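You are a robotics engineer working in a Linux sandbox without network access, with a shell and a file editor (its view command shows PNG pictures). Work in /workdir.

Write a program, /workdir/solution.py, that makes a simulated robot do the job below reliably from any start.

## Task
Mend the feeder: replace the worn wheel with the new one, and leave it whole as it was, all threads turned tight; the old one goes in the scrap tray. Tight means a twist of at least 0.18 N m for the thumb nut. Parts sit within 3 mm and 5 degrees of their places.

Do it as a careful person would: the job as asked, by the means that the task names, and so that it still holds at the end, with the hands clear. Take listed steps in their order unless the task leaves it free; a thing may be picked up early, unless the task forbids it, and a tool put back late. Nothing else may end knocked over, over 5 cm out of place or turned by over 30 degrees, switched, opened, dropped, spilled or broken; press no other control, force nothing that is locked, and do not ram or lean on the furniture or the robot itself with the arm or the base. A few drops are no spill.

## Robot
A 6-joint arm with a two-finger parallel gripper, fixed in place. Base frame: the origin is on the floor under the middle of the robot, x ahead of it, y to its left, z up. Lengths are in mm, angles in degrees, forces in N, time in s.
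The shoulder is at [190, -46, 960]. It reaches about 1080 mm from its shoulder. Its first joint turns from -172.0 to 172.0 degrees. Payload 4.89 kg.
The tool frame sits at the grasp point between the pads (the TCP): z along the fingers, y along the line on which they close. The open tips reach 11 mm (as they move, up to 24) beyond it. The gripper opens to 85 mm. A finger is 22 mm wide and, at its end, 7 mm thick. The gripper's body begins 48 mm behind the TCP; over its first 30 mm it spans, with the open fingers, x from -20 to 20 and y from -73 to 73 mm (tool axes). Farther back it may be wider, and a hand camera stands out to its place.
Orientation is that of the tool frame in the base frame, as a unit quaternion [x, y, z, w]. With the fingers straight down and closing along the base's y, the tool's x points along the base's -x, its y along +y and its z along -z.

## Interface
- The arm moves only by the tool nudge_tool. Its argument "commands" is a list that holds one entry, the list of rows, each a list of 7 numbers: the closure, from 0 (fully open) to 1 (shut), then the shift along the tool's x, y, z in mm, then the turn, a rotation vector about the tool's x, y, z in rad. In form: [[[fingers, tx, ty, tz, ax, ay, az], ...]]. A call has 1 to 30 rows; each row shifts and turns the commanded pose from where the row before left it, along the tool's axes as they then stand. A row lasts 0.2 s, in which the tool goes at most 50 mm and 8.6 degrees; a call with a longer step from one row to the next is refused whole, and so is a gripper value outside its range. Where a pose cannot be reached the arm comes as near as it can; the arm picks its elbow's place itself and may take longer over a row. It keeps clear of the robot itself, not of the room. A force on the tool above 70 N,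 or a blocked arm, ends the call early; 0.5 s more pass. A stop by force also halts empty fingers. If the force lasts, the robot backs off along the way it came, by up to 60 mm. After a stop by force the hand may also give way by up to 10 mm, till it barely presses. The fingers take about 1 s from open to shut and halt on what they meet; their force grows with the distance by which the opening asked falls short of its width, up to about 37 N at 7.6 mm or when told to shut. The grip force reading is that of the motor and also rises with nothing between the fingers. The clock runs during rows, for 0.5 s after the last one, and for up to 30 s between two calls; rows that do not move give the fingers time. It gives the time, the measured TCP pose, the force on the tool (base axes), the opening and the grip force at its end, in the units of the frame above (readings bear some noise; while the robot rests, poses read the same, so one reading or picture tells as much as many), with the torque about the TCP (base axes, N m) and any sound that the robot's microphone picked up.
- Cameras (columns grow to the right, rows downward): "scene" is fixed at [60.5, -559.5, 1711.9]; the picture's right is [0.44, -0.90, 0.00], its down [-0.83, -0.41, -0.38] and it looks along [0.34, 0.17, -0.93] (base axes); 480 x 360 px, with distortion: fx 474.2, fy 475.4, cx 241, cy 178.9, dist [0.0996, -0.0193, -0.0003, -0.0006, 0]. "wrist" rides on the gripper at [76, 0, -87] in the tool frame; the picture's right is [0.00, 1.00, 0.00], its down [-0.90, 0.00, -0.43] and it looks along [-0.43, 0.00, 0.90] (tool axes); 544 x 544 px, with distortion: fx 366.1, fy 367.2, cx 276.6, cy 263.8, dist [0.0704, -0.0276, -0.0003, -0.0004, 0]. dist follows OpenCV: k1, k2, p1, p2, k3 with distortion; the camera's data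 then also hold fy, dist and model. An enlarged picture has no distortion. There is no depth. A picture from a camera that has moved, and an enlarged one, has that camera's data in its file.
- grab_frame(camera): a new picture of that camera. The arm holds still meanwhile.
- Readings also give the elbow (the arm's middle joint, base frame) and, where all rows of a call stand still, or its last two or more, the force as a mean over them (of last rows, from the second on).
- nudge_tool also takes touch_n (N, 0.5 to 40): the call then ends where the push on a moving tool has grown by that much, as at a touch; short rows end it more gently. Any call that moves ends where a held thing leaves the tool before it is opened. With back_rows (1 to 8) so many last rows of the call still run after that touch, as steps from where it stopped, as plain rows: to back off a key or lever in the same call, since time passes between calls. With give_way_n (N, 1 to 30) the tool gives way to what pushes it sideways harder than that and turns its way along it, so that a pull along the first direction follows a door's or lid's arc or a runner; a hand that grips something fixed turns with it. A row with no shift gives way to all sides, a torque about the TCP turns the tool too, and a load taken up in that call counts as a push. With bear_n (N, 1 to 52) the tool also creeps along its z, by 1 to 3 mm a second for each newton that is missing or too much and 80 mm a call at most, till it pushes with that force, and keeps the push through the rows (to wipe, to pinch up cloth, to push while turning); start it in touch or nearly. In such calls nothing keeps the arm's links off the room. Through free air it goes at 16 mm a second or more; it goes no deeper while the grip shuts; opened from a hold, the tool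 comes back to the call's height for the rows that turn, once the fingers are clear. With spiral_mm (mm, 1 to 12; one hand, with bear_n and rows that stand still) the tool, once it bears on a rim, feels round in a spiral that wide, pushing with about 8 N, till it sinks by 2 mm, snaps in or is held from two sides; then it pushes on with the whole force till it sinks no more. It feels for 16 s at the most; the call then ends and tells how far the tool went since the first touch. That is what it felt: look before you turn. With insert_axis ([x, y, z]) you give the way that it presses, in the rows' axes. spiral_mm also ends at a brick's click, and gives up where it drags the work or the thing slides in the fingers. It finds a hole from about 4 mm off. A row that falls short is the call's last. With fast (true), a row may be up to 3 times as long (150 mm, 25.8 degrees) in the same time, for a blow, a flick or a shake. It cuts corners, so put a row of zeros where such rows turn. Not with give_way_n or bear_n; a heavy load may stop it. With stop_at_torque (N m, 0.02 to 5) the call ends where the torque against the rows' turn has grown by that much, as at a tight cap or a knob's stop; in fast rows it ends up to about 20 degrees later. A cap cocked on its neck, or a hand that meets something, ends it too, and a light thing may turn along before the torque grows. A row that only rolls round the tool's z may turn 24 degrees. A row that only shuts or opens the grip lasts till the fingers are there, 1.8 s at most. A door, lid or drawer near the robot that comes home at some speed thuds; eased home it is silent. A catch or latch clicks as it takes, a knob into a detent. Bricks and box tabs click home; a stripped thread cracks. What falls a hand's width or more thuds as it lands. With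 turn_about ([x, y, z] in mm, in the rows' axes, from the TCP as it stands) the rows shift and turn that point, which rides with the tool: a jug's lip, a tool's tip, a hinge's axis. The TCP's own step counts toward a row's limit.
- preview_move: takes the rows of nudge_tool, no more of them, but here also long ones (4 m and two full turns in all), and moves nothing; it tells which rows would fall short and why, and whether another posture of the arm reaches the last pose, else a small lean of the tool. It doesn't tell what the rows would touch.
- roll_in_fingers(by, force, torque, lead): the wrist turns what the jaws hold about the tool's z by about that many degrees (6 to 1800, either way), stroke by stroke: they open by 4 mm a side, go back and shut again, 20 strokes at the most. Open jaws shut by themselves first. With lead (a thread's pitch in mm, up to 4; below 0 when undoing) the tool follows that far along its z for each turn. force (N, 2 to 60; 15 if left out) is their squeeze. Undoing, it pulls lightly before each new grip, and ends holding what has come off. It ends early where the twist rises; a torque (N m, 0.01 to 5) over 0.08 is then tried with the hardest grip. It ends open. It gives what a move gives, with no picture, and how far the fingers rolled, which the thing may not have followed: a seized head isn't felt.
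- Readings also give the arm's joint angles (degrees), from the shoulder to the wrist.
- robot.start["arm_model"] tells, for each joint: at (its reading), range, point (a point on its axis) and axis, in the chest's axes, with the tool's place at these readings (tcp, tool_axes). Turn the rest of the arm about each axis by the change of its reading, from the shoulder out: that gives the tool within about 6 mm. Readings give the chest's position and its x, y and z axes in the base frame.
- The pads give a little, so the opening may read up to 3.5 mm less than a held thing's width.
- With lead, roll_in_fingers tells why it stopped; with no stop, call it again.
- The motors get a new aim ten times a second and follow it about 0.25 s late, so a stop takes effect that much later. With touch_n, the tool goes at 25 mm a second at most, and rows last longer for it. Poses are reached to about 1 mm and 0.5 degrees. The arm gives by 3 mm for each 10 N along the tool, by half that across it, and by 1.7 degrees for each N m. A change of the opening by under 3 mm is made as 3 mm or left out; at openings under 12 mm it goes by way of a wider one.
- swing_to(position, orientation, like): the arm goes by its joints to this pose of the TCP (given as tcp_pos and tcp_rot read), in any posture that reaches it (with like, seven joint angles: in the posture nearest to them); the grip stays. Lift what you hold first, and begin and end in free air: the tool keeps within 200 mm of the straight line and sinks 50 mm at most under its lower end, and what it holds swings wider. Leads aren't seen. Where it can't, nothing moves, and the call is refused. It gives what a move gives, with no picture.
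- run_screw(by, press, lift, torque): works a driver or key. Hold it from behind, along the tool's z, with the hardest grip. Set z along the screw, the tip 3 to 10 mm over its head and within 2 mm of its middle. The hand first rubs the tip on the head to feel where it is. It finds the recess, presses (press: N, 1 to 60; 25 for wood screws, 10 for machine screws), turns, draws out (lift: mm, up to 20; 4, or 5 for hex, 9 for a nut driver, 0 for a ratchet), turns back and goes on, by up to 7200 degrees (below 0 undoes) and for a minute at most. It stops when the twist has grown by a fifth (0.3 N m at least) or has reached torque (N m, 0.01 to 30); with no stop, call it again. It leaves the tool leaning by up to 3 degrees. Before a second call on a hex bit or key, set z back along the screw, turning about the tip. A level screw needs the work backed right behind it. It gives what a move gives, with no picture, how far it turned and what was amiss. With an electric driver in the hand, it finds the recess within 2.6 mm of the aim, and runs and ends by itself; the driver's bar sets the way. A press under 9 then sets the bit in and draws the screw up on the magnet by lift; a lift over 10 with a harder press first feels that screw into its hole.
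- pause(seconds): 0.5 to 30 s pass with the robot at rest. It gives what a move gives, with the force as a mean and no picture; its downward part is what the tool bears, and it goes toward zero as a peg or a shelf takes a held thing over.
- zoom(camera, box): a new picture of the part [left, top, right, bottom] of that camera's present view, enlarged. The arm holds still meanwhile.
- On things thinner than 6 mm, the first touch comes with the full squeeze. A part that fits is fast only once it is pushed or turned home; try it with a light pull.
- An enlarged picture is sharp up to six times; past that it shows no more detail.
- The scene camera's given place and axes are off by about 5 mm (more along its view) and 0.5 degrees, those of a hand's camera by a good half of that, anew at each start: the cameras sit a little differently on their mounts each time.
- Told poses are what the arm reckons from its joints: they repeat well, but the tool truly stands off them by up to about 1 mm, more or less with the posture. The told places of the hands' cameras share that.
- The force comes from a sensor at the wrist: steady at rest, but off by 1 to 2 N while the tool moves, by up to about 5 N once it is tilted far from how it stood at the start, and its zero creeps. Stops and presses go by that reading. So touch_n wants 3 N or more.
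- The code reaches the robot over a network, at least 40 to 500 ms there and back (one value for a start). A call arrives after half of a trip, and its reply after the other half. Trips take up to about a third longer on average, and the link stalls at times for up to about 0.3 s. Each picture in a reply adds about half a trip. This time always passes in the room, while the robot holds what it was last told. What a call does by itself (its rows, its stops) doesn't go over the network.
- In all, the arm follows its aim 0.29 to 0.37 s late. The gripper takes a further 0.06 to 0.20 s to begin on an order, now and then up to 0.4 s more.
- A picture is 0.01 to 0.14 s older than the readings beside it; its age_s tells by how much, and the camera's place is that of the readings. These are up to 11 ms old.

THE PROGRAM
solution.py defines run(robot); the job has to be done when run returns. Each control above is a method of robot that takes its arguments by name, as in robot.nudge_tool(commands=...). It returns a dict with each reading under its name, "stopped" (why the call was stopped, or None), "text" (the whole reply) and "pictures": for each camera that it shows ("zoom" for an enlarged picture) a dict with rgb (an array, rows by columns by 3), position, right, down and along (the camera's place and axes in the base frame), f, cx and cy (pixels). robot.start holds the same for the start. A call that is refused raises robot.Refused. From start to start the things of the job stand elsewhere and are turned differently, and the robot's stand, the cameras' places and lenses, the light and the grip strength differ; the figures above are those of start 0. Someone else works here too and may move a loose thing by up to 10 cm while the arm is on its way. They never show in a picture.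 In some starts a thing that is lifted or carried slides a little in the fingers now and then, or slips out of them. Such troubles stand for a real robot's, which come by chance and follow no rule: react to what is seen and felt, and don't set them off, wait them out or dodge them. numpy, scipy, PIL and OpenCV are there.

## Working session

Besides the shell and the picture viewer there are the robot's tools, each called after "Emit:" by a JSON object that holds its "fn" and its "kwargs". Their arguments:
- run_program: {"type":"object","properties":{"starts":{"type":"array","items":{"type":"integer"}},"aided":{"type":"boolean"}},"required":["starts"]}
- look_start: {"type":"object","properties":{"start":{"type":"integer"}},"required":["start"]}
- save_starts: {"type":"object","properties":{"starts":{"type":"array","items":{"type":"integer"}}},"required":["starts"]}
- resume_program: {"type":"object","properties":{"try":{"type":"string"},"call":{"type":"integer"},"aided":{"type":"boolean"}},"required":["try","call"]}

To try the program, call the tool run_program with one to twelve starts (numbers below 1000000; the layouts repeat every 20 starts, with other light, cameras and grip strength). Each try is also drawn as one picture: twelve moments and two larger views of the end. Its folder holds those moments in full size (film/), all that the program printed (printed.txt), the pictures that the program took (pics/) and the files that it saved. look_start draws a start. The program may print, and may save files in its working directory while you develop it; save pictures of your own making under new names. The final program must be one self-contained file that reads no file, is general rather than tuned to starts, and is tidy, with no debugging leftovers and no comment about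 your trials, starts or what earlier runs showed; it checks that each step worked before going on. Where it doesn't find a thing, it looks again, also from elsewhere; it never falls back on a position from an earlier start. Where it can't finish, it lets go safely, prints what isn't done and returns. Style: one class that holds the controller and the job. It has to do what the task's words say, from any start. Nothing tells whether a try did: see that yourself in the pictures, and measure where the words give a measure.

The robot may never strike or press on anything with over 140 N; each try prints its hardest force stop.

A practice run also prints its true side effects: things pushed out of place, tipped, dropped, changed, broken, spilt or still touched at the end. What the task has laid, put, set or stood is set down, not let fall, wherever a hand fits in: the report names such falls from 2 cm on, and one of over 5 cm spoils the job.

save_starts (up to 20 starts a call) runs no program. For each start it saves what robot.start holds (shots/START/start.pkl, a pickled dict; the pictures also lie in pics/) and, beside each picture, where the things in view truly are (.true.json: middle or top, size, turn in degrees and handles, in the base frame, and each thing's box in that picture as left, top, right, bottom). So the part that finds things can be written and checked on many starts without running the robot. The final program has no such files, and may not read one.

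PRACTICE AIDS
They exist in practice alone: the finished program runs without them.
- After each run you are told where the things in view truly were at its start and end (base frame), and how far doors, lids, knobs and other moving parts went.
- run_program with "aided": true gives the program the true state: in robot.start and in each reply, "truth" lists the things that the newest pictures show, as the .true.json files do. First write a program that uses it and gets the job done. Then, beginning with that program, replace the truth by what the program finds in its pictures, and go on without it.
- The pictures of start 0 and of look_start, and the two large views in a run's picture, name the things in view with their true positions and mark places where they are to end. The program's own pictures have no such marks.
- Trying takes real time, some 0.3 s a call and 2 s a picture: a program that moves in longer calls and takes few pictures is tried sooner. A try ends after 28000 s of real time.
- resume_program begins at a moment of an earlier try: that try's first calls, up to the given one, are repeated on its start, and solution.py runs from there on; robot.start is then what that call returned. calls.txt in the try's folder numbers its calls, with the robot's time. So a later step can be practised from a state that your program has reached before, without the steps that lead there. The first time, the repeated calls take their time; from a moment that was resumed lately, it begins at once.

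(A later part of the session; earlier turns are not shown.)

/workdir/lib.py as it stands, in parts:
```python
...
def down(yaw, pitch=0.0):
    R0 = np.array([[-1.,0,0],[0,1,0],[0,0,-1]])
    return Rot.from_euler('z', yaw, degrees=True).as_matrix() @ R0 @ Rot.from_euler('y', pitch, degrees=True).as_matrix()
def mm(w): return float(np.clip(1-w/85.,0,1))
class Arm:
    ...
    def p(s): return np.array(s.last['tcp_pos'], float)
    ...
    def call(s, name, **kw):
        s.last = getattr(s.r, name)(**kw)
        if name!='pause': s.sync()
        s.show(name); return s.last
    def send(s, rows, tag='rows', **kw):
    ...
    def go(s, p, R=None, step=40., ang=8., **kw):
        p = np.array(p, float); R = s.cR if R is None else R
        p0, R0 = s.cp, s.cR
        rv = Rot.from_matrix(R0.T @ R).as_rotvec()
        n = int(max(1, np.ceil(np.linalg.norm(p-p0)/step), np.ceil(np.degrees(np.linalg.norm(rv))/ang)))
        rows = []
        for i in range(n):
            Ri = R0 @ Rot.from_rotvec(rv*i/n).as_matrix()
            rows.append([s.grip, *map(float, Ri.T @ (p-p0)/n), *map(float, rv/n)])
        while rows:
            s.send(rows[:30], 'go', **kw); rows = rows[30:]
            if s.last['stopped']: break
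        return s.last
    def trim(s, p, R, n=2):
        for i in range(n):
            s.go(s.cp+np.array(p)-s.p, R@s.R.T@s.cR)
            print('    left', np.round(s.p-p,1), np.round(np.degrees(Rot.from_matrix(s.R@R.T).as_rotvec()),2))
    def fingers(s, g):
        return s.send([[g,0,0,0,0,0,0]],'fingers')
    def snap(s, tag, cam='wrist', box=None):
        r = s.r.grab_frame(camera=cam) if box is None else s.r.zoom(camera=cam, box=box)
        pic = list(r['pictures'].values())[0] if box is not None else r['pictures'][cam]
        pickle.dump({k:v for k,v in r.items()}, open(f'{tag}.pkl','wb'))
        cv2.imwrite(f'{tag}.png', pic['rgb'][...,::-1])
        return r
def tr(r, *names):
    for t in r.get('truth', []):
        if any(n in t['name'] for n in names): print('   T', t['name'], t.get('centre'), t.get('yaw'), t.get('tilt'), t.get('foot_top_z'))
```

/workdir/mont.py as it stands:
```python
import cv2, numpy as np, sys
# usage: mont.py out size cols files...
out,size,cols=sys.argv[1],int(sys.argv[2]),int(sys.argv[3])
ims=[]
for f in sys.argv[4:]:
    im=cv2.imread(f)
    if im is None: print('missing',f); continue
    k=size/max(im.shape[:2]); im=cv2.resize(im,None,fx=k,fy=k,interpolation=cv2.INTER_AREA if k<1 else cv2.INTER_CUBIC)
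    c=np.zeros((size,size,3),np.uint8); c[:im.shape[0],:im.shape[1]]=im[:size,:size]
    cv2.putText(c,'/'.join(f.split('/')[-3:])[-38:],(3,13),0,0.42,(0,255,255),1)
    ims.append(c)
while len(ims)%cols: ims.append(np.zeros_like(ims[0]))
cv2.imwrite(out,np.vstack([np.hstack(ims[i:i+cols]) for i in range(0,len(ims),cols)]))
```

View /workdir/pics/m1.png

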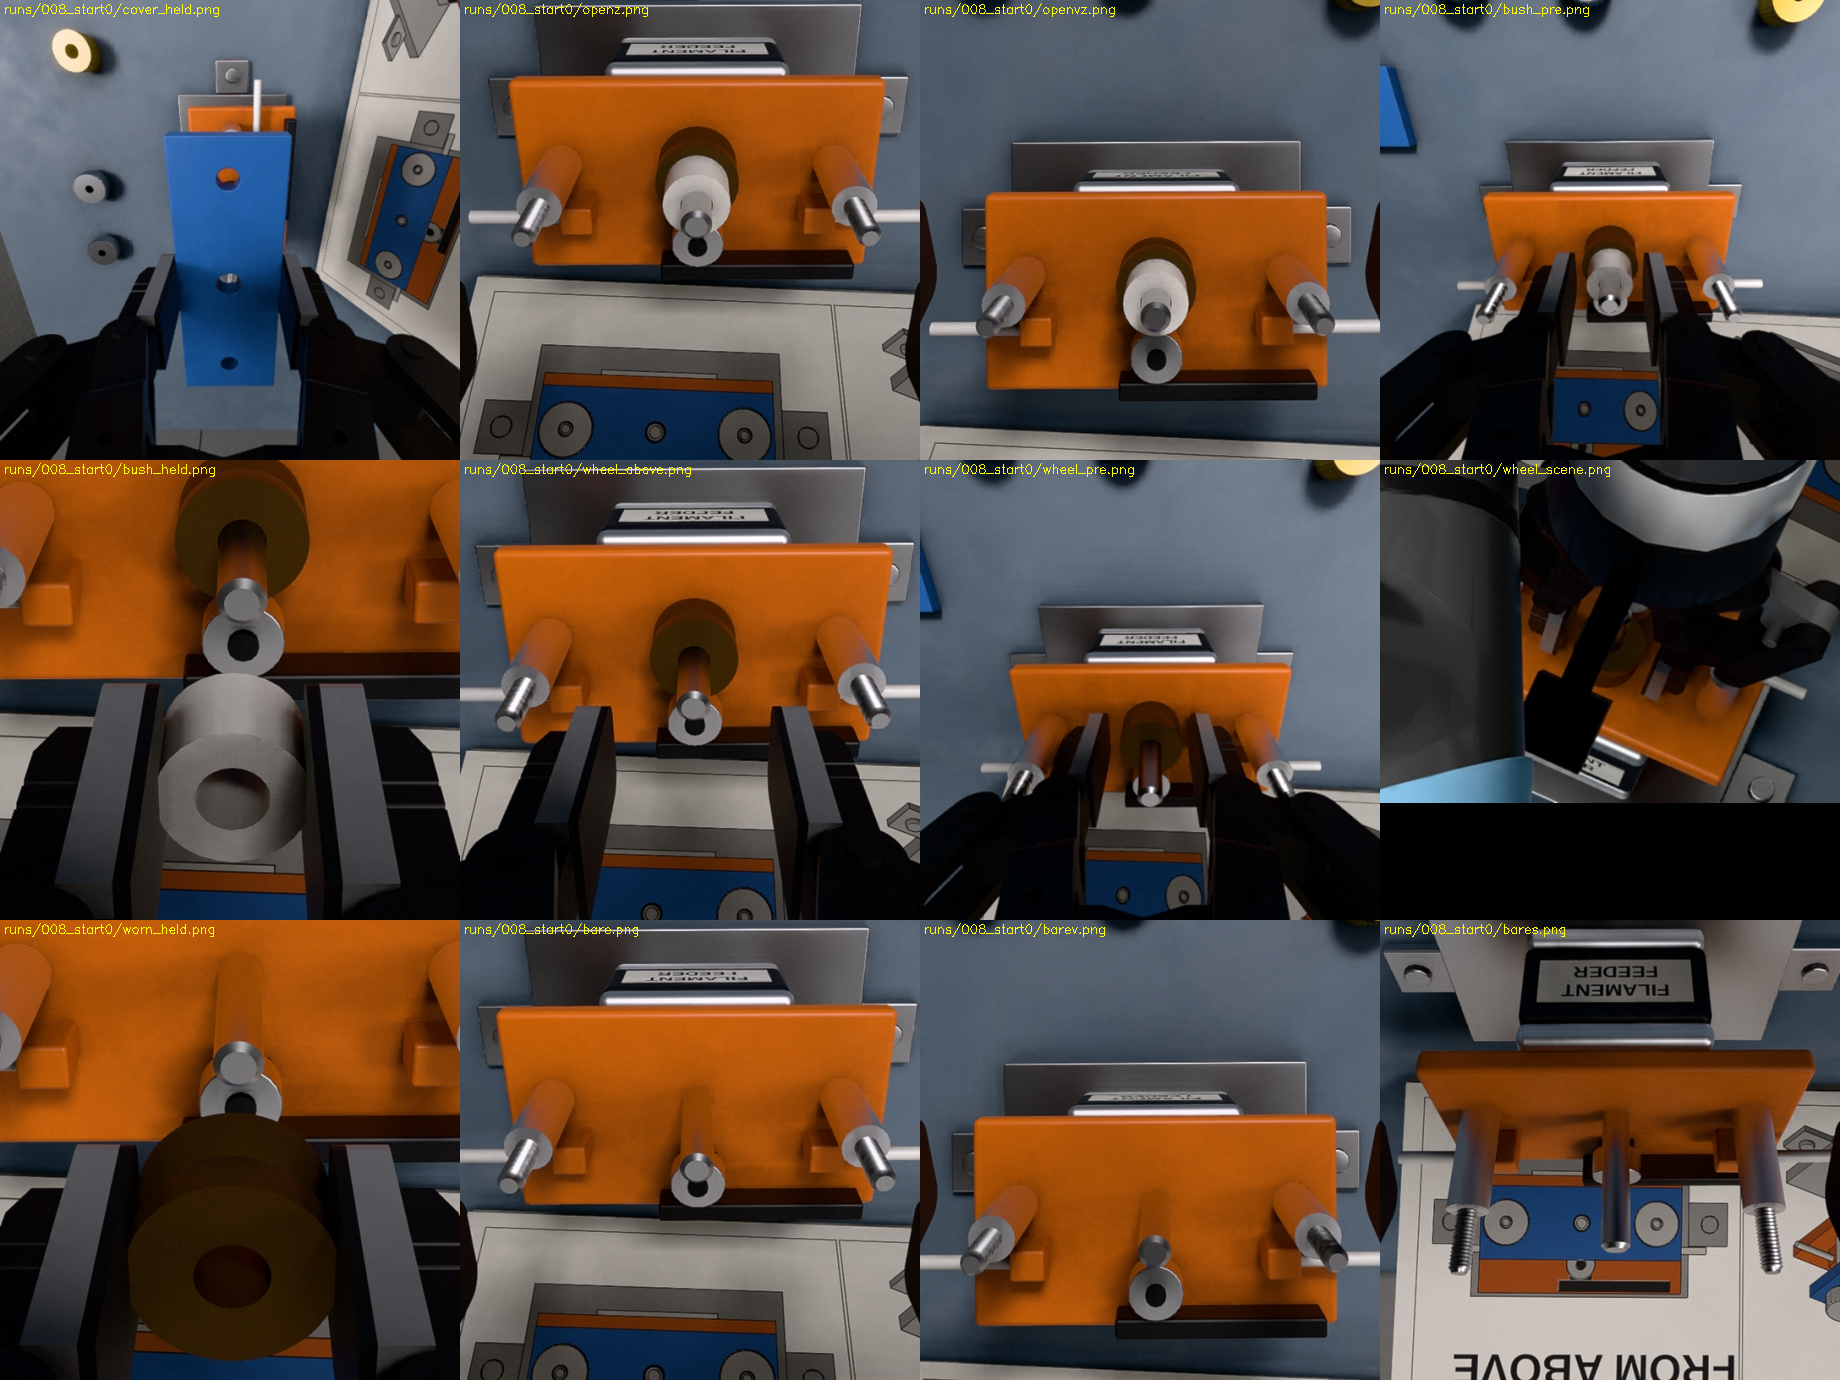

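```bash
cd /workdir; python3 - <<'E'
s=open('lib.py').read()
old=s[s.index("        rows = []\n        for i in range(n):"):s.index("        while rows:")]
new='''        rows = []; q, Q = p0.copy(), R0.copy()
        for i in range(1,n+1):
            t = np.round(Q.T @ (p0+(p-p0)*i/n - q),1)
            w = np.round(Rot.from_matrix(Q.T @ R0 @ Rot.from_rotvec(rv*i/n).as_matrix()).as_rotvec(),3)
            q = q+Q@t; Q = Q@Rot.from_rotvec(w).as_matrix()
            rows.append([s.grip, *map(float,t), *map(float,w)])
'''
open('lib.py','w').write(s.replace(old,new))
E
cat lib.py > solution.py; cat >> solution.py <<'E'

Z=[0,0,0,0,0,0]
def where(a,name,k=0):
    return [t for t in a.snap('tmp')['truth'] if t['name']==name][k]['centre']
def pick(a,xy,z,w,R):
    a.go([*xy,905],R); a.fingers(mm(w)); a.go([*xy,z+10]); a.go([*xy,z],step=5,touch_n=4); a.fingers(1.0); a.go([*xy,905])
def run(robot):
    a = Arm(robot)
    a.go([390,-530,905],down(0))
    pick(a,[350,-444],770,36,down(0))
    a.go([455,-530,905]); a.go([455.8,-530,890])
    tr(a.snap('new_held',box=[190,220,350,380]),'new')
    a.go([455.8,-530,828],step=2,touch_n=5)
    tr(a.snap('new_in',box=[190,220,350,380]),'new')
    if a.p[2]>834:
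        a.send([[1.0,*Z]]*10,'spiral',bear_n=6,spiral_mm=3); print(a.last['text'])
        a.go([*a.cp[:2],828],step=2,touch_n=5)
    a.fingers(mm(30)); a.go([*a.cp[:2],905])
    tr(a.snap('new_on',box=[130,150,410,430]),'new')
    pick(a,[339,-660],767,30,down(0))
    a.go([455,-530,905]); a.go([455,-528,890])
    tr(a.snap('bush_held',box=[190,220,350,380]),'bush')
    a.go([455,-528,840],step=2,touch_n=5)
    tr(a.snap('bush_in',box=[190,220,350,380]),'bush')
    if a.p[2]>848:
        a.send([[1.0,*Z]]*10,'spiral',bear_n=6,spiral_mm=3); print(a.last['text'])
        a.go([*a.cp[:2],840],step=2,touch_n=5)
    a.fingers(mm(28)); a.go([*a.cp[:2],905])
    tr(a.snap('bush_on',box=[130,150,410,430]),'bush')
    pick(a,[399,-699],764,54,down(-90))
    a.go([455,-530,905]); a.go([455,-530,885])
    tr(a.snap('cover_held'),'cover')
    a.go([455,-530,850],step=2,touch_n=5)
    tr(a.snap('cover_in'),'cover')
    a.fingers(mm(54)); a.go([*a.cp[:2],905])
    pick(a,[340,-540],767,38,down(0))
    a.go([455,-488,905],down(95)); a.go([455,-488,885])
    tr(a.snap('nut_held',box=[190,220,350,380]),'nut')
    a.go([455,-488,860],step=2,touch_n=4)
    tr(a.snap('nut_in',box=[190,220,350,380]),'nut')
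E
```

```text
(no output)
```

Emit:
{"fn": "resume_program", "kwargs": {"try": "runs/008_start0", "call": 120, "aided": true}}

```text
start 0: the program ran to its end; ended at 394 s after 55 calls; force stops 0; side effects: none; picture: runs/009_start0/film.png
truly, at the start (base frame, mm): new wheel middle [350.0, -444.0, 748.0], turned -169.0 degrees; spacer bush middle [455.0, -530.0, 824.0], turned -90.0 degrees; feeder cover middle [455.0, -530.0, 835.0], turned -90.0 degrees; thumb nut middle [455.0, -488.0, 846.0], turned -90.0 degrees; thumb nut middle [455.0, -572.0, 846.0], turned -90.0 degrees; worn wheel middle [455.0, -530.0, 809.0], turned -90.0 degrees; scrap tray top [431.0, -285.0, 744.0], turned -124.0 degrees
truly, at the end (base frame, mm): new wheel middle [455.0, -530.0, 809.0], turned -169.0 degrees; spacer bush middle [287.0, -645.0, 747.0], turned -89.0 degrees; feeder cover middle [455.0, -530.0, 835.0], turned -90.0 degrees; thumb nut middle [281.0, -425.0, 747.0], turned -99.0 degrees; thumb nut middle [339.0, -599.0, 747.0], turned -159.0 degrees; worn wheel middle [433.0, -285.0, 752.0], turned -90.0 degrees; scrap tray top [431.0, -285.0, 744.0], turned -124.0 degrees; feeder leaflet middle [641.0, -425.0, 873.0], turned -93.0 degrees; scrap tray middle [431.0, -285.0, 752.0], turned -124.0 degrees
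[399.6, -698.0, 763.4] e[ 0.6  1.  -0.6] r[0.2 0.3 0. ] F[0.0, 0.4, 0.2] M[-0.03, -0.01, 0.0] o39.9/36  
go t363.4 p[399.5, -698.3, 903.9] e[ 0.5  0.7 -1.1] r[0.3 0.3 0. ] F[0.3, 0.2, -0.3] M[-0.05, 0.05, -0.01] o39.9/37  
go t365.5 p[456.5, -529.1, 904.1] e[ 1.5  0.9 -0.9] r[0.2 0.1 0. ] F[0.4, 0.1, -0.4] M[-0.05, 0.03, 0.01] o39.9/36  
go t366.7 p[455.8, -529.4, 884.6] e[ 0.8  0.6 -0.4] r[ 0.2 -0.1  0. ] F[0.4, 0.5, 0.0] M[-0.08, 0.06, 0.01] o39.9/37  
   T feeder cover [456.0, -530.0, 866.0] -90.0 0 [862.0, 870.0]
go t370.9 p[456.0, -529.6, 864.0] e[ 1.   0.4 -0. ] r[ 0.2 -0.1  0. ] F[0.2, 0.2, 0.4] M[-0.02, 0.03, 0.01] o39.9/36 stopped in row 13: the force on the tool changed by as much as was ask 
   T feeder cover [456.0, -531.0, 845.0] -90.0 0 [841.0, 849.0]
fingers t373.0 p[456.0, -529.7, 864.1] e[1.  0.3 0.1] r[ 0.2 -0.1  0. ] F[0.2, 0.3, 0.4] M[-0.06, 0.02, 0.01] o54.3/0  
go t374.3 p[455.7, -529.2, 904.6] e[ 0.7  0.8 -0.4] r[ 0.2 -0.1  0. ] F[0.1, 0.2, -0.2] M[-0.04, -0.01, -0.01] o54.3/0  
go t377.7 p[341.1, -538.8, 904.9] e[ 1.2  1.2 -0.1] r[ 0.1 -0.1 -0.3] F[0.3, 0.3, 0.0] M[-0.05, 0.04, 0.01] o54.3/0  
fingers t379.1 p[341.2, -539.5, 905.3] e[1.3 0.5 0.3] r[ 0.1 -0.  -0.5] F[0.2, 0.3, -0.1] M[-0.06, 0.04, 0.0] o38.4/0  
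go t380.9 p[340.8, -539.1, 776.4] e[ 0.8  0.9 -0.6] r[ 0.2 -0.  -0.5] F[0.1, 0.2, -0.2] M[-0.05, 0.01, 0.01] o38.4/0  
go t382.5 p[341.0, -539.2, 767.2] e[1.  0.8 0.2] r[ 0.1 -0.  -0.5] F[0.1, 0.5, 0.2] M[-0.09, 0.01, 0.01] o38.4/0  
fingers t384.1 p[341.0, -539.2, 767.3] e[1.  0.8 0.3] r[ 0.1 -0.  -0.5] F[0.3, 0.9, 0.3] M[-0.11, 0.04, 0.01] o25.5/37  
go t385.8 p[341.1, -539.4, 905.3] e[1.1 0.6 0.3] r[ 0.1 -0.  -0.5] F[0.2, 0.4, -1.0] M[-0.06, 0.03, -0.02] o25.5/37  
go t387.9 p[397.5, -514.0, 905.2] e[-0.   0.   0.2] r[  0.2   0.1 -48.6] F[-0.3, 0.3, 0.0] M[-0.06, -0.05, 0.0] o0.0/27 stopped in row 6: the held thing left the tool; the commanded pose is  {'heard': 'thud'}
go t389.3 p[455.2, -539.7, 885.3] e[  0.2 -51.7   0.3] r[  0.2   0.4 -48.6] F[0.1, 0.5, 0.1] M[-0.09, 0.01, 0.0] o0.0/27  
   T thumb nut [281.0, -425.0, 747.0] -99.0 0 [740.0, 755.0]
   T thumb nut [339.0, -599.0, 747.0] -159.0 0 [740.0, 755.0]
go t393.3 p[455.2, -539.8, 866.2] e[  0.2 -51.8  -0. ] r[  0.2   0.1 -48.6] F[0.3, 0.2, 0.7] M[-0.05, 0.03, 0.01] o0.0/27 stopped in row 12: the force on the tool changed by as much as was ask 
   T thumb nut [281.0, -425.0, 747.0] -99.0 0 [740.0, 755.0]
   T thumb nut [339.0, -599.0, 747.0] -159.0 0 [740.0, 755.0]
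```

```bash
cd /workdir; d=$(ls -d runs/* | tail -1); grep -E -v "^go.*[0-9]  $|^(chest|elbow|joint|tcp|time|force|moment|open|finger_)" $d/printed.txt | cut -c1-250;  python3 mont.py pics/m1.png 380 5 $d/{new_held,new_in,new_on,bush_held,bush_in,bush_on,cover_held,cover_in,nut_held,nut_in}.png
```

```text
fingers t287.4 p[350.3, -443.8, 905.3] e[0.3 0.2 0.3] r[-0.1  0.2  0.1] F[0.0, 0.2, -0.3] M[-0.05, -0.01, 0.0] o36.9/0  
fingers t292.2 p[350.2, -444.2, 770.7] e[ 0.2 -0.2  0.7] r[-0.1  0.2  0.1] F[0.2, 0.3, 0.4] M[-0.04, 0.01, 0.01] o23.7/37  
   T new wheel [455.0, -530.0, 867.0] -169.0 0 [859.0, 875.0]
go t304.9 p[455.7, -530.3, 831.6] e[-0.1 -0.3  0. ] r[-0.1  0.2  0.1] F[0.3, 0.4, 0.2] M[-0.04, 0.04, 0.0] o23.7/37 stopped in row 30: the force on the tool changed by as much as was ask 
   T new wheel [455.0, -530.0, 809.0] -169.0 0 [801.0, 817.0]
fingers t306.8 p[455.7, -530.3, 831.6] e[-0.1 -0.3  0. ] r[-0.1  0.2  0.1] F[0.2, 0.0, 0.3] M[-0.02, 0.02, 0.0] o29.7/0  
   T new wheel [455.0, -530.0, 809.0] -169.0 0 [801.0, 817.0]
fingers t311.9 p[339.1, -660.2, 905.3] e[ 0.1 -0.2  0.3] r[-0.1  0.2  0.1] F[0.4, 1.0, 0.1] M[-0.15, 0.05, 0.0] o29.7/0  
fingers t317.1 p[338.8, -660.1, 767.3] e[-0.2 -0.1  0.3] r[-0.1  0.2  0.1] F[-0.1, 0.6, -0.1] M[-0.11, -0.02, 0.01] o0.0/30  
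   T spacer bush [287.0, -645.0, 747.0] -89.0 0 [740.0, 753.0]
go t327.5 p[454.3, -528.9, 866.0] e[-0.7 -0.9  0. ] r[-0.1  0.2  0.1] F[0.0, 0.1, 0.5] M[-0.06, -0.01, 0.01] o0.0/29 stopped in row 16: the force on the tool changed by as much as was ask 
   T spacer bush [287.0, -645.0, 747.0] -89.0 0 [740.0, 753.0]
spiral t345.6 p[456.8, -525.7, 866.1] e[0. 0. 0.] r[0. 0. 0.] F[-0.5, 0.9, 5.3] M[-0.07, 0.01, -0.02] o0.0/30  {'the tool went since the first touch': [2.5, 3.4, 0.0]}
mean force: [-0.91, 0.78, 5.98]
the tool went since the first touch: [2.5, 3.4, 0.0]
go t347.1 p[456.8, -525.6, 866.2] e[-0.   0.1 -0. ] r[ 0.1  0.  -0. ] F[0.1, -0.1, 0.4] M[-0.03, 0.0, 0.0] o0.0/30 stopped in row 3: the force on the tool changed by as much as was aske 
fingers t349.4 p[457.7, -525.0, 866.0] e[ 0.9  0.7 -0.2] r[ 0.1  0.  -0. ] F[0.0, 0.3, 0.1] M[-0.07, -0.03, -0.01] o27.9/0  
   T spacer bush [287.0, -645.0, 747.0] -89.0 0 [740.0, 753.0]
fingers t356.2 p[399.3, -698.0, 903.9] e[ 0.3  1.  -1.1] r[0.2 0.3 0. ] F[0.2, 0.3, 0.0] M[-0.05, 0.03, 0.0] o54.0/0  
fingers t361.7 p[399.6, -698.0, 763.4] e[ 0.6  1.  -0.6] r[0.2 0.3 0. ] F[0.0, 0.4, 0.2] M[-0.03, -0.01, 0.0] o39.9/36  
   T feeder cover [456.0, -530.0, 866.0] -90.0 0 [862.0, 870.0]
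go t370.9 p[456.0, -529.6, 864.0] e[ 1.   0.4 -0. ] r[ 0.2 -0.1  0. ] F[0.2, 0.2, 0.4] M[-0.02, 0.03, 0.01] o39.9/36 stopped in row 13: the force on the tool changed by as much as was ask 
   T feeder cover [456.0, -531.0, 845.0] -90.0 0 [841.0, 849.0]
fingers t373.0 p[456.0, -529.7, 864.1] e[1.  0.3 0.1] r[ 0.2 -0.1  0. ] F[0.2, 0.3, 0.4] M[-0.06, 0.02, 0.01] o54.3/0  
fingers t379.1 p[341.2, -539.5, 905.3] e[1.3 0.5 0.3] r[ 0.1 -0.  -0.5] F[0.2, 0.3, -0.1] M[-0.06, 0.04, 0.0] o38.4/0  
fingers t384.1 p[341.0, -539.2, 767.3] e[1.  0.8 0.3] r[ 0.1 -0.  -0.5] F[0.3, 0.9, 0.3] M[-0.11, 0.04, 0.01] o25.5/37  
go t387.9 p[397.5, -514.0, 905.2] e[-0.   0.   0.2] r[  0.2   0.1 -48.6] F[-0.3, 0.3, 0.0] M[-0.06, -0.05, 0.0] o0.0/27 stopped in row 6: the held thing left the tool; the commanded pose is  {'heard': 'thud'}
   T thumb nut [281.0, -425.0, 747.0] -99.0 0 [740.0, 755.0]
   T thumb nut [339.0, -599.0, 747.0] -159.0 0 [740.0, 755.0]
go t393.3 p[455.2, -539.8, 866.2] e[  0.2 -51.8  -0. ] r[  0.2   0.1 -48.6] F[0.3, 0.2, 0.7] M[-0.05, 0.03, 0.01] o0.0/27 stopped in row 12: the force on the tool changed by as much as was ask 
   T thumb nut [281.0, -425.0, 747.0] -99.0 0 [740.0, 755.0]
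   T thumb nut [339.0, -599.0, 747.0] -159.0 0 [740.0, 755.0]
```

View /workdir/pics/m1.png

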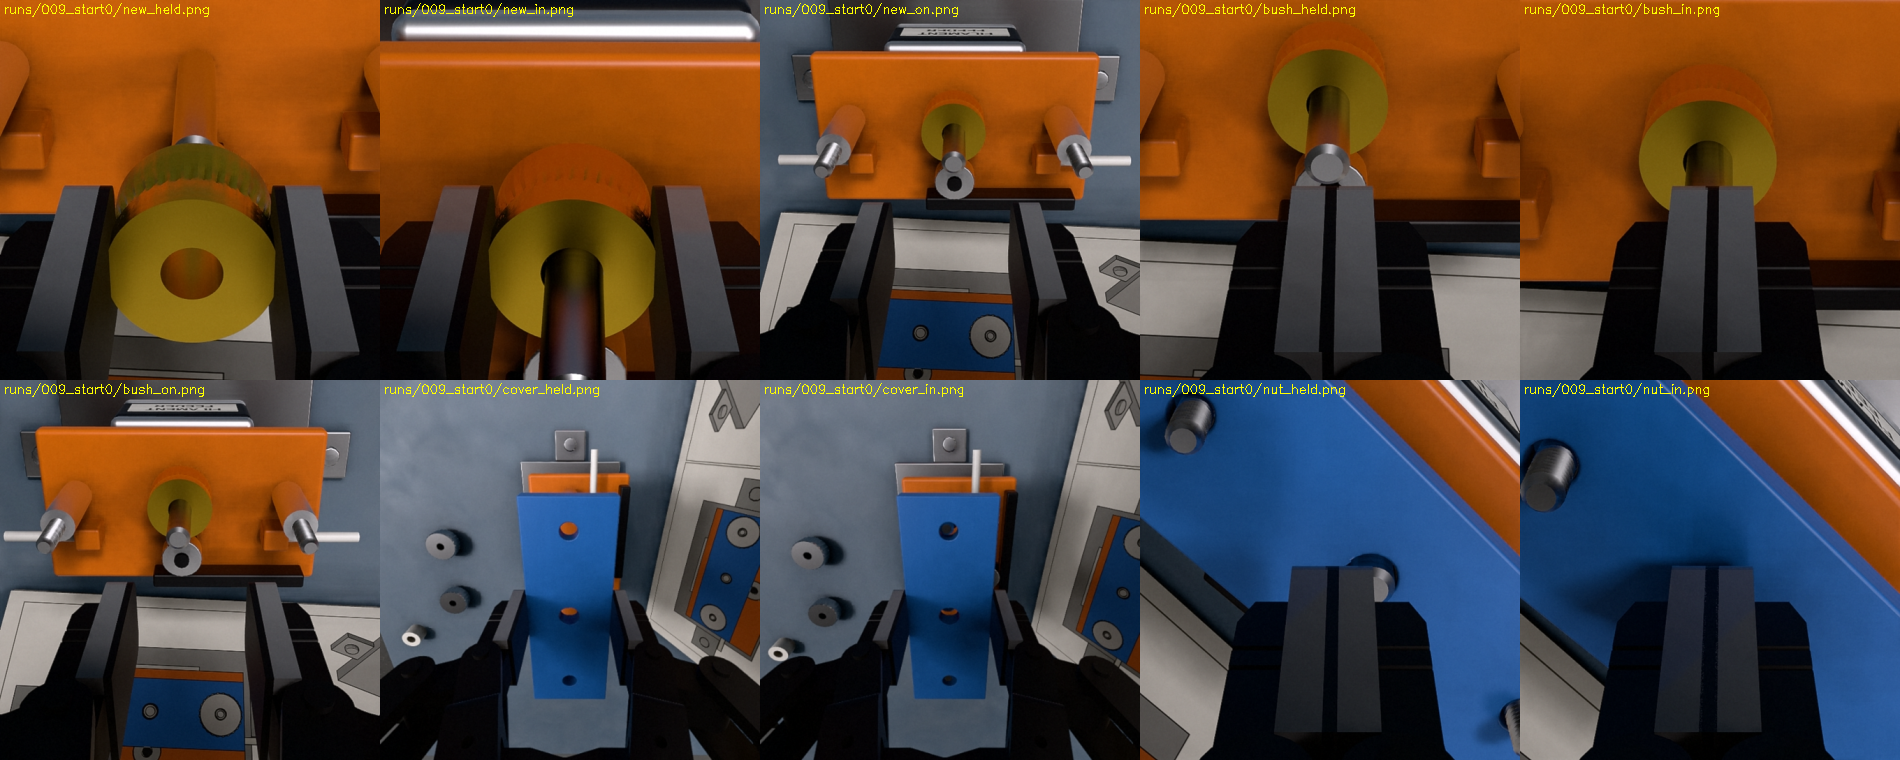

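```bash
cd /workdir; cat lib.py > solution.py; cat >> solution.py <<'E'

Z=[0,0,0,0,0,0]
def where(a,name,k=0):
    return [t for t in a.snap('tmp')['truth'] if t['name']==name]
def pick(a,xy,z,w,R):
    a.go([*xy,905],R); a.fingers(mm(w)); a.go([*xy,z+10]); a.go([*xy,z],step=5,touch_n=4); a.fingers(1.0); a.go([*xy,905])
def run(robot):
    a = Arm(robot); a.grip=1
    a.go(a.cp+[0,0,40]); a.fingers(0)
    a.go([340,-560,905],down(0))
    ns=where(a,'thumb nut'); print(ns)
    n=min(ns,key=lambda t:abs(t['centre'][1]+599))['centre']
    pick(a,n[:2],767,38,down(0))
    a.go([455,-488,905]); a.go([455,-488,905],down(95)); a.go([455,-488,885])
    a.trim([455,-488,885],down(95),1)
    tr(a.snap('nut_held',box=[190,220,350,380]),'nut')
    a.go([*a.cp[:2],860],step=2,touch_n=4)
    tr(a.snap('nut_in',box=[190,220,350,380]),'nut')
    n=13
    a.send([[1.0,0,0,1.0,0,0,0]]+[[1.0,*Z]]*2)
    for k in range(5):
        a.send([[1.0,0,0,0.9,0,0,0]]+[[1.0,0,0,0,0,0,0.418]]*n+[[1.0,*Z]]*2,'stroke',stop_at_torque=0.15)
        if a.last['stopped']: break
        if k<2: tr(a.snap('tmp'),'nut')
        a.send([[mm(35),*Z]]+[[mm(35),0,0,0,0,0,-0.418]]*n)
        a.fingers(1.0)
    tr(a.snap('tmp'),'nut')
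    a.send([[mm(35),*Z]]); a.go(a.cp,down(-50))
    for i in range(3):
        a.call('roll_in_fingers',by=1800,force=20,torque=0.3,lead=1.0)
        print(a.last['text'].split('strokes')[-1])
        if a.last['stopped']: break
    tr(a.snap('tight'),'nut')
    a.fingers(1.0)
    for i in range(6):
        a.send([[1.0,0,0,0,0,0,0.008]]+[[1.0,*Z]]*2,'nudge')
E
```

```text
(no output)
```

Emit:
{"fn": "resume_program", "kwargs": {"try": "runs/009_start0", "call": 175, "aided": true}}

```text
start 0: the program ran to its end; ended at 545 s after 47 calls; force stops 0; side effects: feeder nut is still touched; picture: runs/010_start0/film.png
truly, at the start (base frame, mm): new wheel middle [350.0, -444.0, 748.0], turned -169.0 degrees; spacer bush middle [455.0, -530.0, 824.0], turned -90.0 degrees; feeder cover middle [455.0, -530.0, 835.0], turned -90.0 degrees; thumb nut middle [455.0, -488.0, 846.0], turned -90.0 degrees; thumb nut middle [455.0, -572.0, 846.0], turned -90.0 degrees; worn wheel middle [455.0, -530.0, 809.0], turned -90.0 degrees; scrap tray top [431.0, -285.0, 744.0], turned -124.0 degrees
truly, at the end (base frame, mm): new wheel middle [407.0, -502.0, 753.0], turned -79.0 degrees; spacer bush middle [287.0, -645.0, 747.0], turned -89.0 degrees; feeder cover middle [361.0, -515.0, 744.0], turned -71.0 degrees; thumb nut middle [511.0, -489.0, 752.0], turned 53.0 degrees; thumb nut middle [455.0, -488.0, 846.0], turned -65.0 degrees; feeder leaflet middle [642.0, -425.0, 873.0], turned -93.0 degrees; scrap tray middle [431.0, -285.0, 752.0], turned -124.0 degrees
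] e[-0.3  1.  -0.2] r[-0.  -0.1  0.2] F[0.3, 0.5, 0.4] M[-0.09, 0.04, 0.0] o34.8/0  
fingers t454.4 p[455.0, -487.5, 868.7] e[-0.2  0.9  0. ] r[-0.  -0.1  0. ] F[1.2, 0.2, 0.5] M[-0.04, -0.01, 0.0] o25.5/37  
stroke t458.6 p[455.1, -487.8, 867.7] e[-0.1  0.6 -0.1] r[-0.1  0.1 -0. ] F[0.5, 0.9, 0.3] M[-0.1, 0.04, -0.03] o25.5/37  
rows t462.9 p[455.0, -487.8, 867.7] e[-0.2  0.6 -0.1] r[-0.  -0.1 -0.1] F[0.2, 0.1, 0.3] M[-0.04, 0.01, 0.01] o34.8/0  
fingers t464.5 p[455.2, -487.7, 867.8] e[-0.   0.7  0. ] r[-0.  -0.1 -0.1] F[1.1, 0.1, 0.5] M[-0.02, 0.0, 0.01] o24.9/37  
stroke t468.6 p[455.0, -487.7, 867.0] e[-0.2  0.7  0.1] r[-0.1  0.1 -0.2] F[0.4, 0.6, 0.2] M[-0.04, 0.03, -0.03] o24.9/37  
rows t472.8 p[455.0, -487.8, 867.0] e[-0.2  0.6  0.1] r[0.2 0.1 0. ] F[0.3, 0.3, 0.1] M[-0.06, 0.02, 0.01] o34.8/0  
fingers t474.7 p[455.2, -487.7, 867.1] e[-0.   0.7  0.2] r[ 0.2  0.1 -0.1] F[1.3, 0.6, 0.0] M[-0.08, -0.02, 0.0] o26.1/37  
   T thumb nut [511.0, -489.0, 752.0] 53.0 90 [735.0, 770.0]
   T thumb nut [455.0, -488.0, 848.0] -179.0 0 [841.0, 856.0]
rows t476.9 p[455.2, -487.7, 867.1] e[-0.   0.7  0.2] r[ 0.2  0.1 -0.1] F[0.3, 0.3, -0.1] M[-0.07, 0.03, 0.01] o34.8/0  
go t481.6 p[455.0, -487.4, 866.9] e[-0.2  1.   0. ] r[-0.2 -0.2 -0.2] F[0.2, 0.1, 0.3] M[-0.05, 0.02, -0.01] o34.8/0  
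roll_in_fingers t533.1 p[455.2, -488.0, 865.5] e[0. 0. 0.] r[0. 0. 0.] F[0.0, 0.5, 0.0] M[-0.09, 0.0, 0.0] o38.7/0 the twist at the wrist rose to the torque asked for {'fingers rolled': 615.0, 'strokes': 6}
: 6
stopped: the twist at the wrist rose to the torque asked for
   T thumb nut [511.0, -489.0, 752.0] 53.0 90 [735.0, 770.0]
   T thumb nut [455.0, -488.0, 846.0] -65.0 0 [839.0, 854.0]
fingers t535.3 p[455.2, -488.0, 865.5] e[0. 0. 0.] r[0. 0. 0.] F[0.1, 0.6, 0.2] M[-0.1, 0.02, -0.01] o24.9/36  
nudge t536.8 p[455.2, -488.0, 865.5] e[0. 0. 0.] r[0.  0.  0.3] F[0.1, 0.5, 0.1] M[-0.1, 0.02, 0.21] o24.9/37  
nudge t538.4 p[455.2, -488.0, 865.5] e[0. 0. 0.] r[ 0.1 -0.1  0.3] F[0.1, 0.5, 0.0] M[-0.09, 0.04, 0.35] o24.9/37  
nudge t540.0 p[455.2, -488.0, 865.5] e[0. 0. 0.] r[0.  0.  0.4] F[-0.1, 0.5, -0.1] M[-0.11, 0.01, 0.39] o24.9/37  
nudge t541.6 p[455.2, -488.0, 865.5] e[0. 0. 0.] r[ 0.1 -0.1  0.5] F[0.3, 0.5, -0.3] M[-0.09, 0.06, 0.34] o24.9/37  
nudge t543.1 p[455.2, -488.0, 865.5] e[0. 0. 0.] r[ 0.1 -0.1  0.6] F[0.1, 0.5, 0.0] M[-0.11, 0.05, 0.44] o24.9/37  
nudge t544.7 p[455.2, -487.9, 865.5] e[0.  0.1 0. ] r[0.  0.  0.7] F[0.1, 0.8, 0.1] M[-0.13, 0.05, 0.4] o24.9/37
```

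```bash
cd /workdir; d=$(ls -d runs/* | tail -1); grep -E -v "^go.*[0-9]  $|^(chest|elbow|joint|tcp|time|force|moment|open|finger_)" $d/printed.txt | cut -c1-330 | head -32
```

```text
fingers t397.1 p[510.2, -464.9, 907.3] e[-0.1  0.4  0.3] r[0. 0. 0.] F[-0.1, 0.4, 0.0] M[-0.07, -0.01, 0.0] o84.9/0  {'heard': 'thud'}
[{'name': 'thumb nut', 'centre': [511.0, -489.0, 752.0], 'size': [26.0, 25.0, 15.0], 'yaw': 53.0, 'tilt': 90, 'foot_top_z': [735.0, 770.0]}, {'name': 'thumb nut', 'centre': [339.0, -599.0, 747.0], 'size': [26.0, 25.0, 15.0], 'yaw': -159.0, 'tilt': 0, 'foot_top_z': [740.0, 755.0]}]
fingers t404.1 p[338.3, -598.5, 904.9] e[-0.7  0.5 -0.1] r[ 0.   0.1 -0.3] F[0.1, 0.7, 0.0] M[-0.11, 0.01, 0.01] o38.4/0  
fingers t409.0 p[338.7, -597.8, 767.2] e[-0.3  1.2  0.2] r[ 0.   0.1 -0.3] F[-0.1, 0.8, 0.5] M[-0.12, -0.01, 0.01] o26.1/37  
    left [-0.4  0.4 -0.1] [ 0.1  -0.4   0.27]
   T thumb nut [511.0, -489.0, 752.0] 53.0 90 [735.0, 770.0]
   T thumb nut [455.0, -487.0, 865.0] -63.0 0 [858.0, 873.0]
go t421.4 p[455.1, -488.1, 872.4] e[-0.1  0.3  0. ] r[-0.  -0.3 -0.1] F[0.0, 0.5, 0.7] M[-0.13, -0.01, 0.01] o26.1/37 stopped in row 9: the force on the tool changed by as much as was aske 
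   T thumb nut [455.0, -488.0, 852.0] -63.0 0 [845.0, 860.0]
rows t423.5 p[455.1, -488.1, 872.4] e[-0.1  0.3  1. ] r[-0.  -0.3 -0.1] F[1.6, -1.8, 2.1] M[-0.14, 0.05, 0.0] o26.1/36  
stroke t427.6 p[455.5, -488.2, 871.4] e[0.3 0.2 0.9] r[-0.2 -0.1 -0.4] F[0.0, 0.3, 3.1] M[-0.06, -0.01, 0.03] o26.1/37  
   T thumb nut [511.0, -489.0, 752.0] 53.0 90 [735.0, 770.0]
   T thumb nut [455.0, -488.0, 852.0] -14.0 0 [844.0, 859.0]
rows t432.4 p[455.3, -487.6, 870.0] e[ 0.1  0.8 -0.5] r[-0.  -0.1 -0.1] F[0.3, 0.3, 0.3] M[-0.06, 0.02, 0.0] o34.8/0  
fingers t434.2 p[455.1, -487.7, 870.0] e[-0.1  0.7 -0.5] r[-0.1  0.1 -0.2] F[-0.6, -0.1, 0.6] M[-0.01, 0.01, 0.0] o24.9/36  
stroke t438.4 p[455.0, -487.8, 869.4] e[-0.2  0.6 -0.2] r[-0.1  0.1 -0.1] F[0.3, 0.6, 0.1] M[-0.07, 0.04, -0.03] o24.9/37  
   T thumb nut [511.0, -489.0, 752.0] 53.0 90 [735.0, 770.0]
   T thumb nut [455.0, -488.0, 851.0] 35.0 0 [843.0, 858.0]
rows t443.1 p[455.0, -487.6, 869.5] e[-0.2  0.8 -0.1] r[-0.  -0.1  0.2] F[0.2, 0.2, 0.0] M[-0.05, 0.01, 0.01] o34.8/0  
fingers t444.7 p[455.0, -487.6, 869.5] e[-0.2  0.8 -0.1] r[-0.  -0.1 -0.1] F[1.0, 0.8, 0.4] M[-0.11, -0.02, 0.01] o25.5/37  
stroke t448.9 p[455.0, -487.7, 868.6] e[-0.2  0.7 -0.1] r[-0.1  0.1 -0.3] F[0.1, 1.0, 0.4] M[-0.13, -0.01, -0.02] o25.5/37  
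rows t452.9 p[454.9, -487.4, 868.5] e[-0.3  1.  -0.2] r[-0.  -0.1  0.2] F[0.3, 0.5, 0.4] M[-0.09, 0.04, 0.0] o34.8/0  
fingers t454.4 p[455.0, -487.5, 868.7] e[-0.2  0.9  0. ] r[-0.  -0.1  0. ] F[1.2, 0.2, 0.5] M[-0.04, -0.01, 0.0] o25.5/37  
stroke t458.6 p[455.1, -487.8, 867.7] e[-0.1  0.6 -0.1] r[-0.1  0.1 -0. ] F[0.5, 0.9, 0.3] M[-0.1, 0.04, -0.03] o25.5/37  
rows t462.9 p[455.0, -487.8, 867.7] e[-0.2  0.6 -0.1] r[-0.  -0.1 -0.1] F[0.2, 0.1, 0.3] M[-0.04, 0.01, 0.01] o34.8/0  
fingers t464.5 p[455.2, -487.7, 867.8] e[-0.   0.7  0. ] r[-0.  -0.1 -0.1] F[1.1, 0.1, 0.5] M[-0.02, 0.0, 0.01] o24.9/37  
stroke t468.6 p[455.0, -487.7, 867.0] e[-0.2  0.7  0.1] r[-0.1  0.1 -0.2] F[0.4, 0.6, 0.2] M[-0.04, 0.03, -0.03] o24.9/37  
rows t472.8 p[455.0, -487.8, 867.0] e[-0.2  0.6  0.1] r[0.2 0.1 0. ] F[0.3, 0.3, 0.1] M[-0.06, 0.02, 0.01] o34.8/0  
fingers t474.7 p[455.2, -487.7, 867.1] e[-0.   0.7  0.2] r[ 0.2  0.1 -0.1] F[1.3, 0.6, 0.0] M[-0.08, -0.02, 0.0] o26.1/37  
   T thumb nut [511.0, -489.0, 752.0] 53.0 90 [735.0, 770.0]
   T thumb nut [455.0, -488.0, 848.0] -179.0 0 [841.0, 856.0]
rows t476.9 p[455.2, -487.7, 867.1] e[-0.   0.7  0.2] r[ 0.2  0.1 -0.1] F[0.3, 0.3, -0.1] M[-0.07, 0.03, 0.01] o34.8/0  
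```

```bash
cd /workdir; cat runs/003_start0/pics/012_wrist.json; echo; cat runs/003_start0/pics/013_zoom.json; echo; cat > col.py <<'E'
import pickle, json, numpy as np, cv2
np.set_printoptions(suppress=True, precision=2, linewidth=200)
def proj(p,X):
    A=np.array([p['right'],p['down'],p['along']]); c=(np.atleast_2d(X)-p['position'])@A.T
    x,y=c[:,0]/c[:,2],c[:,1]/c[:,2]; r=x*x+y*y; k=p.get('dist',[0]*5); s=1+k[0]*r+k[1]*r*r
    return np.c_[p['f']*x*s+p['cx'],p.get('fy',p['f'])*y*s+p['cy']]
for i in range(20):
    d=pickle.load(open(f'shots/{i}/start.pkl','rb')); p=d['pictures']['scene']; im=p['rgb'].astype(float)
    th={t['name']:t for t in json.load(open(f'shots/{i}/pics/000_scene.true.json'))['things']}
    def lc(c): return np.array([np.log((c[0]+4)/(c[1]+4)),np.log((c[2]+4)/(c[1]+4))])
    def box(b,key):
        q=im[max(b[1],0):b[3]+8,max(b[0],0):b[2]].reshape(-1,3); k=key(q); return np.median(q[k>=np.percentile(k,92)],0)
    cov=box(th['feeder cover']['box'],lambda q:q[:,2]-q[:,0]); org=box(th['feeder cover']['box'],lambda q:q[:,0]-q[:,2])
    u,v=proj(p,th['scrap tray']['top'])[0].astype(int); red=np.median(im[v-4:v+4,u-4:u+4].reshape(-1,3),0)
    b=th['new wheel']['box']; q=im[b[1]:b[3],b[0]:b[2]].reshape(-1,3); k=q[:,1]+q[:,0]-2*q[:,2]; yel=np.median(q[k>=np.percentile(k,80)],0)
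    c=np.array(th['feeder cover']['centre']); a=np.linspace(0,6.28,200); uv=proj(p,np.c_[c[0]+130*np.cos(a),c[1]+130*np.sin(a),740+0*a]).astype(int); uv=uv[(uv[:,1]<360)&(uv[:,0]<480)]
    tab=np.median(im[uv[:,1],uv[:,0]],0)
    print(i,'tab',tab.astype(int),lc(tab),'cov',cov.astype(int),lc(cov),'org',lc(org),'red',lc(red),'yel',lc(yel))
E
python3 col.py; python3 - <<'E'
import pickle,cv2,numpy as np
ims=[cv2.resize(cv2.imread(f'/workdir/shots/{i}/pics/000_wrist.png'),(300,300),interpolation=cv2.INTER_AREA) for i in range(20)]
cv2.imwrite('/workdir/pics/m1.png',np.vstack([np.hstack(ims[i:i+5]) for i in range(0,20,5)]))
E
```

```text
{"position": [268.6, -530.6, 928.0], "right": [-0.0035, 1.0, -0.0021], "down": [0.6396, 0.0038, 0.7687], "along": [0.7687, 0.0013, -0.6396], "f": 366.1, "cx": 276.6, "cy": 263.8, "fy": 367.2, "dist": [0.0704, -0.0276, -0.0003, -0.0004, 0], "model": "radial", "age_s": 0.051}
{"position": [268.6, -530.7, 928.0], "right": [-0.0038, 1.0, -0.0019], "down": [0.64, 0.0039, 0.7684], "along": [0.7684, 0.0017, -0.64], "f": 802.8, "cx": 275.3, "cy": 290.6, "age_s": 0.047}
0 tab [68 79 95] [-0.14  0.18] cov [ 41  95 161] [-0.79  0.51] org [ 0.69 -1.83] red [ 1.12 -0.15] yel [ 0.19 -1.43]
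1 tab [123 124 134] [-0.01  0.08] cov [ 68 124 193] [-0.58  0.43] org [ 0.76 -1.66] red [ 1.21 -0.28] yel [ 0.29 -1.13]
2 tab [66 74 79] [-0.1   0.06] cov [ 20  64 108] [-1.04  0.5 ] org [ 0.77 -1.91] red [ 1.44 -0.42] yel [ 0.24 -1.29]Traceback (most recent call last):
  File "/workdir/col.py", line 14, in <module>
    u,v=proj(p,th['scrap tray']['top'])[0].astype(int); red=np.median(im[v-4:v+4,u-4:u+4].reshape(-1,3),0)
               ~~~~~~~~~~~~~~~~^^^^^^^
KeyError: 'top'
```

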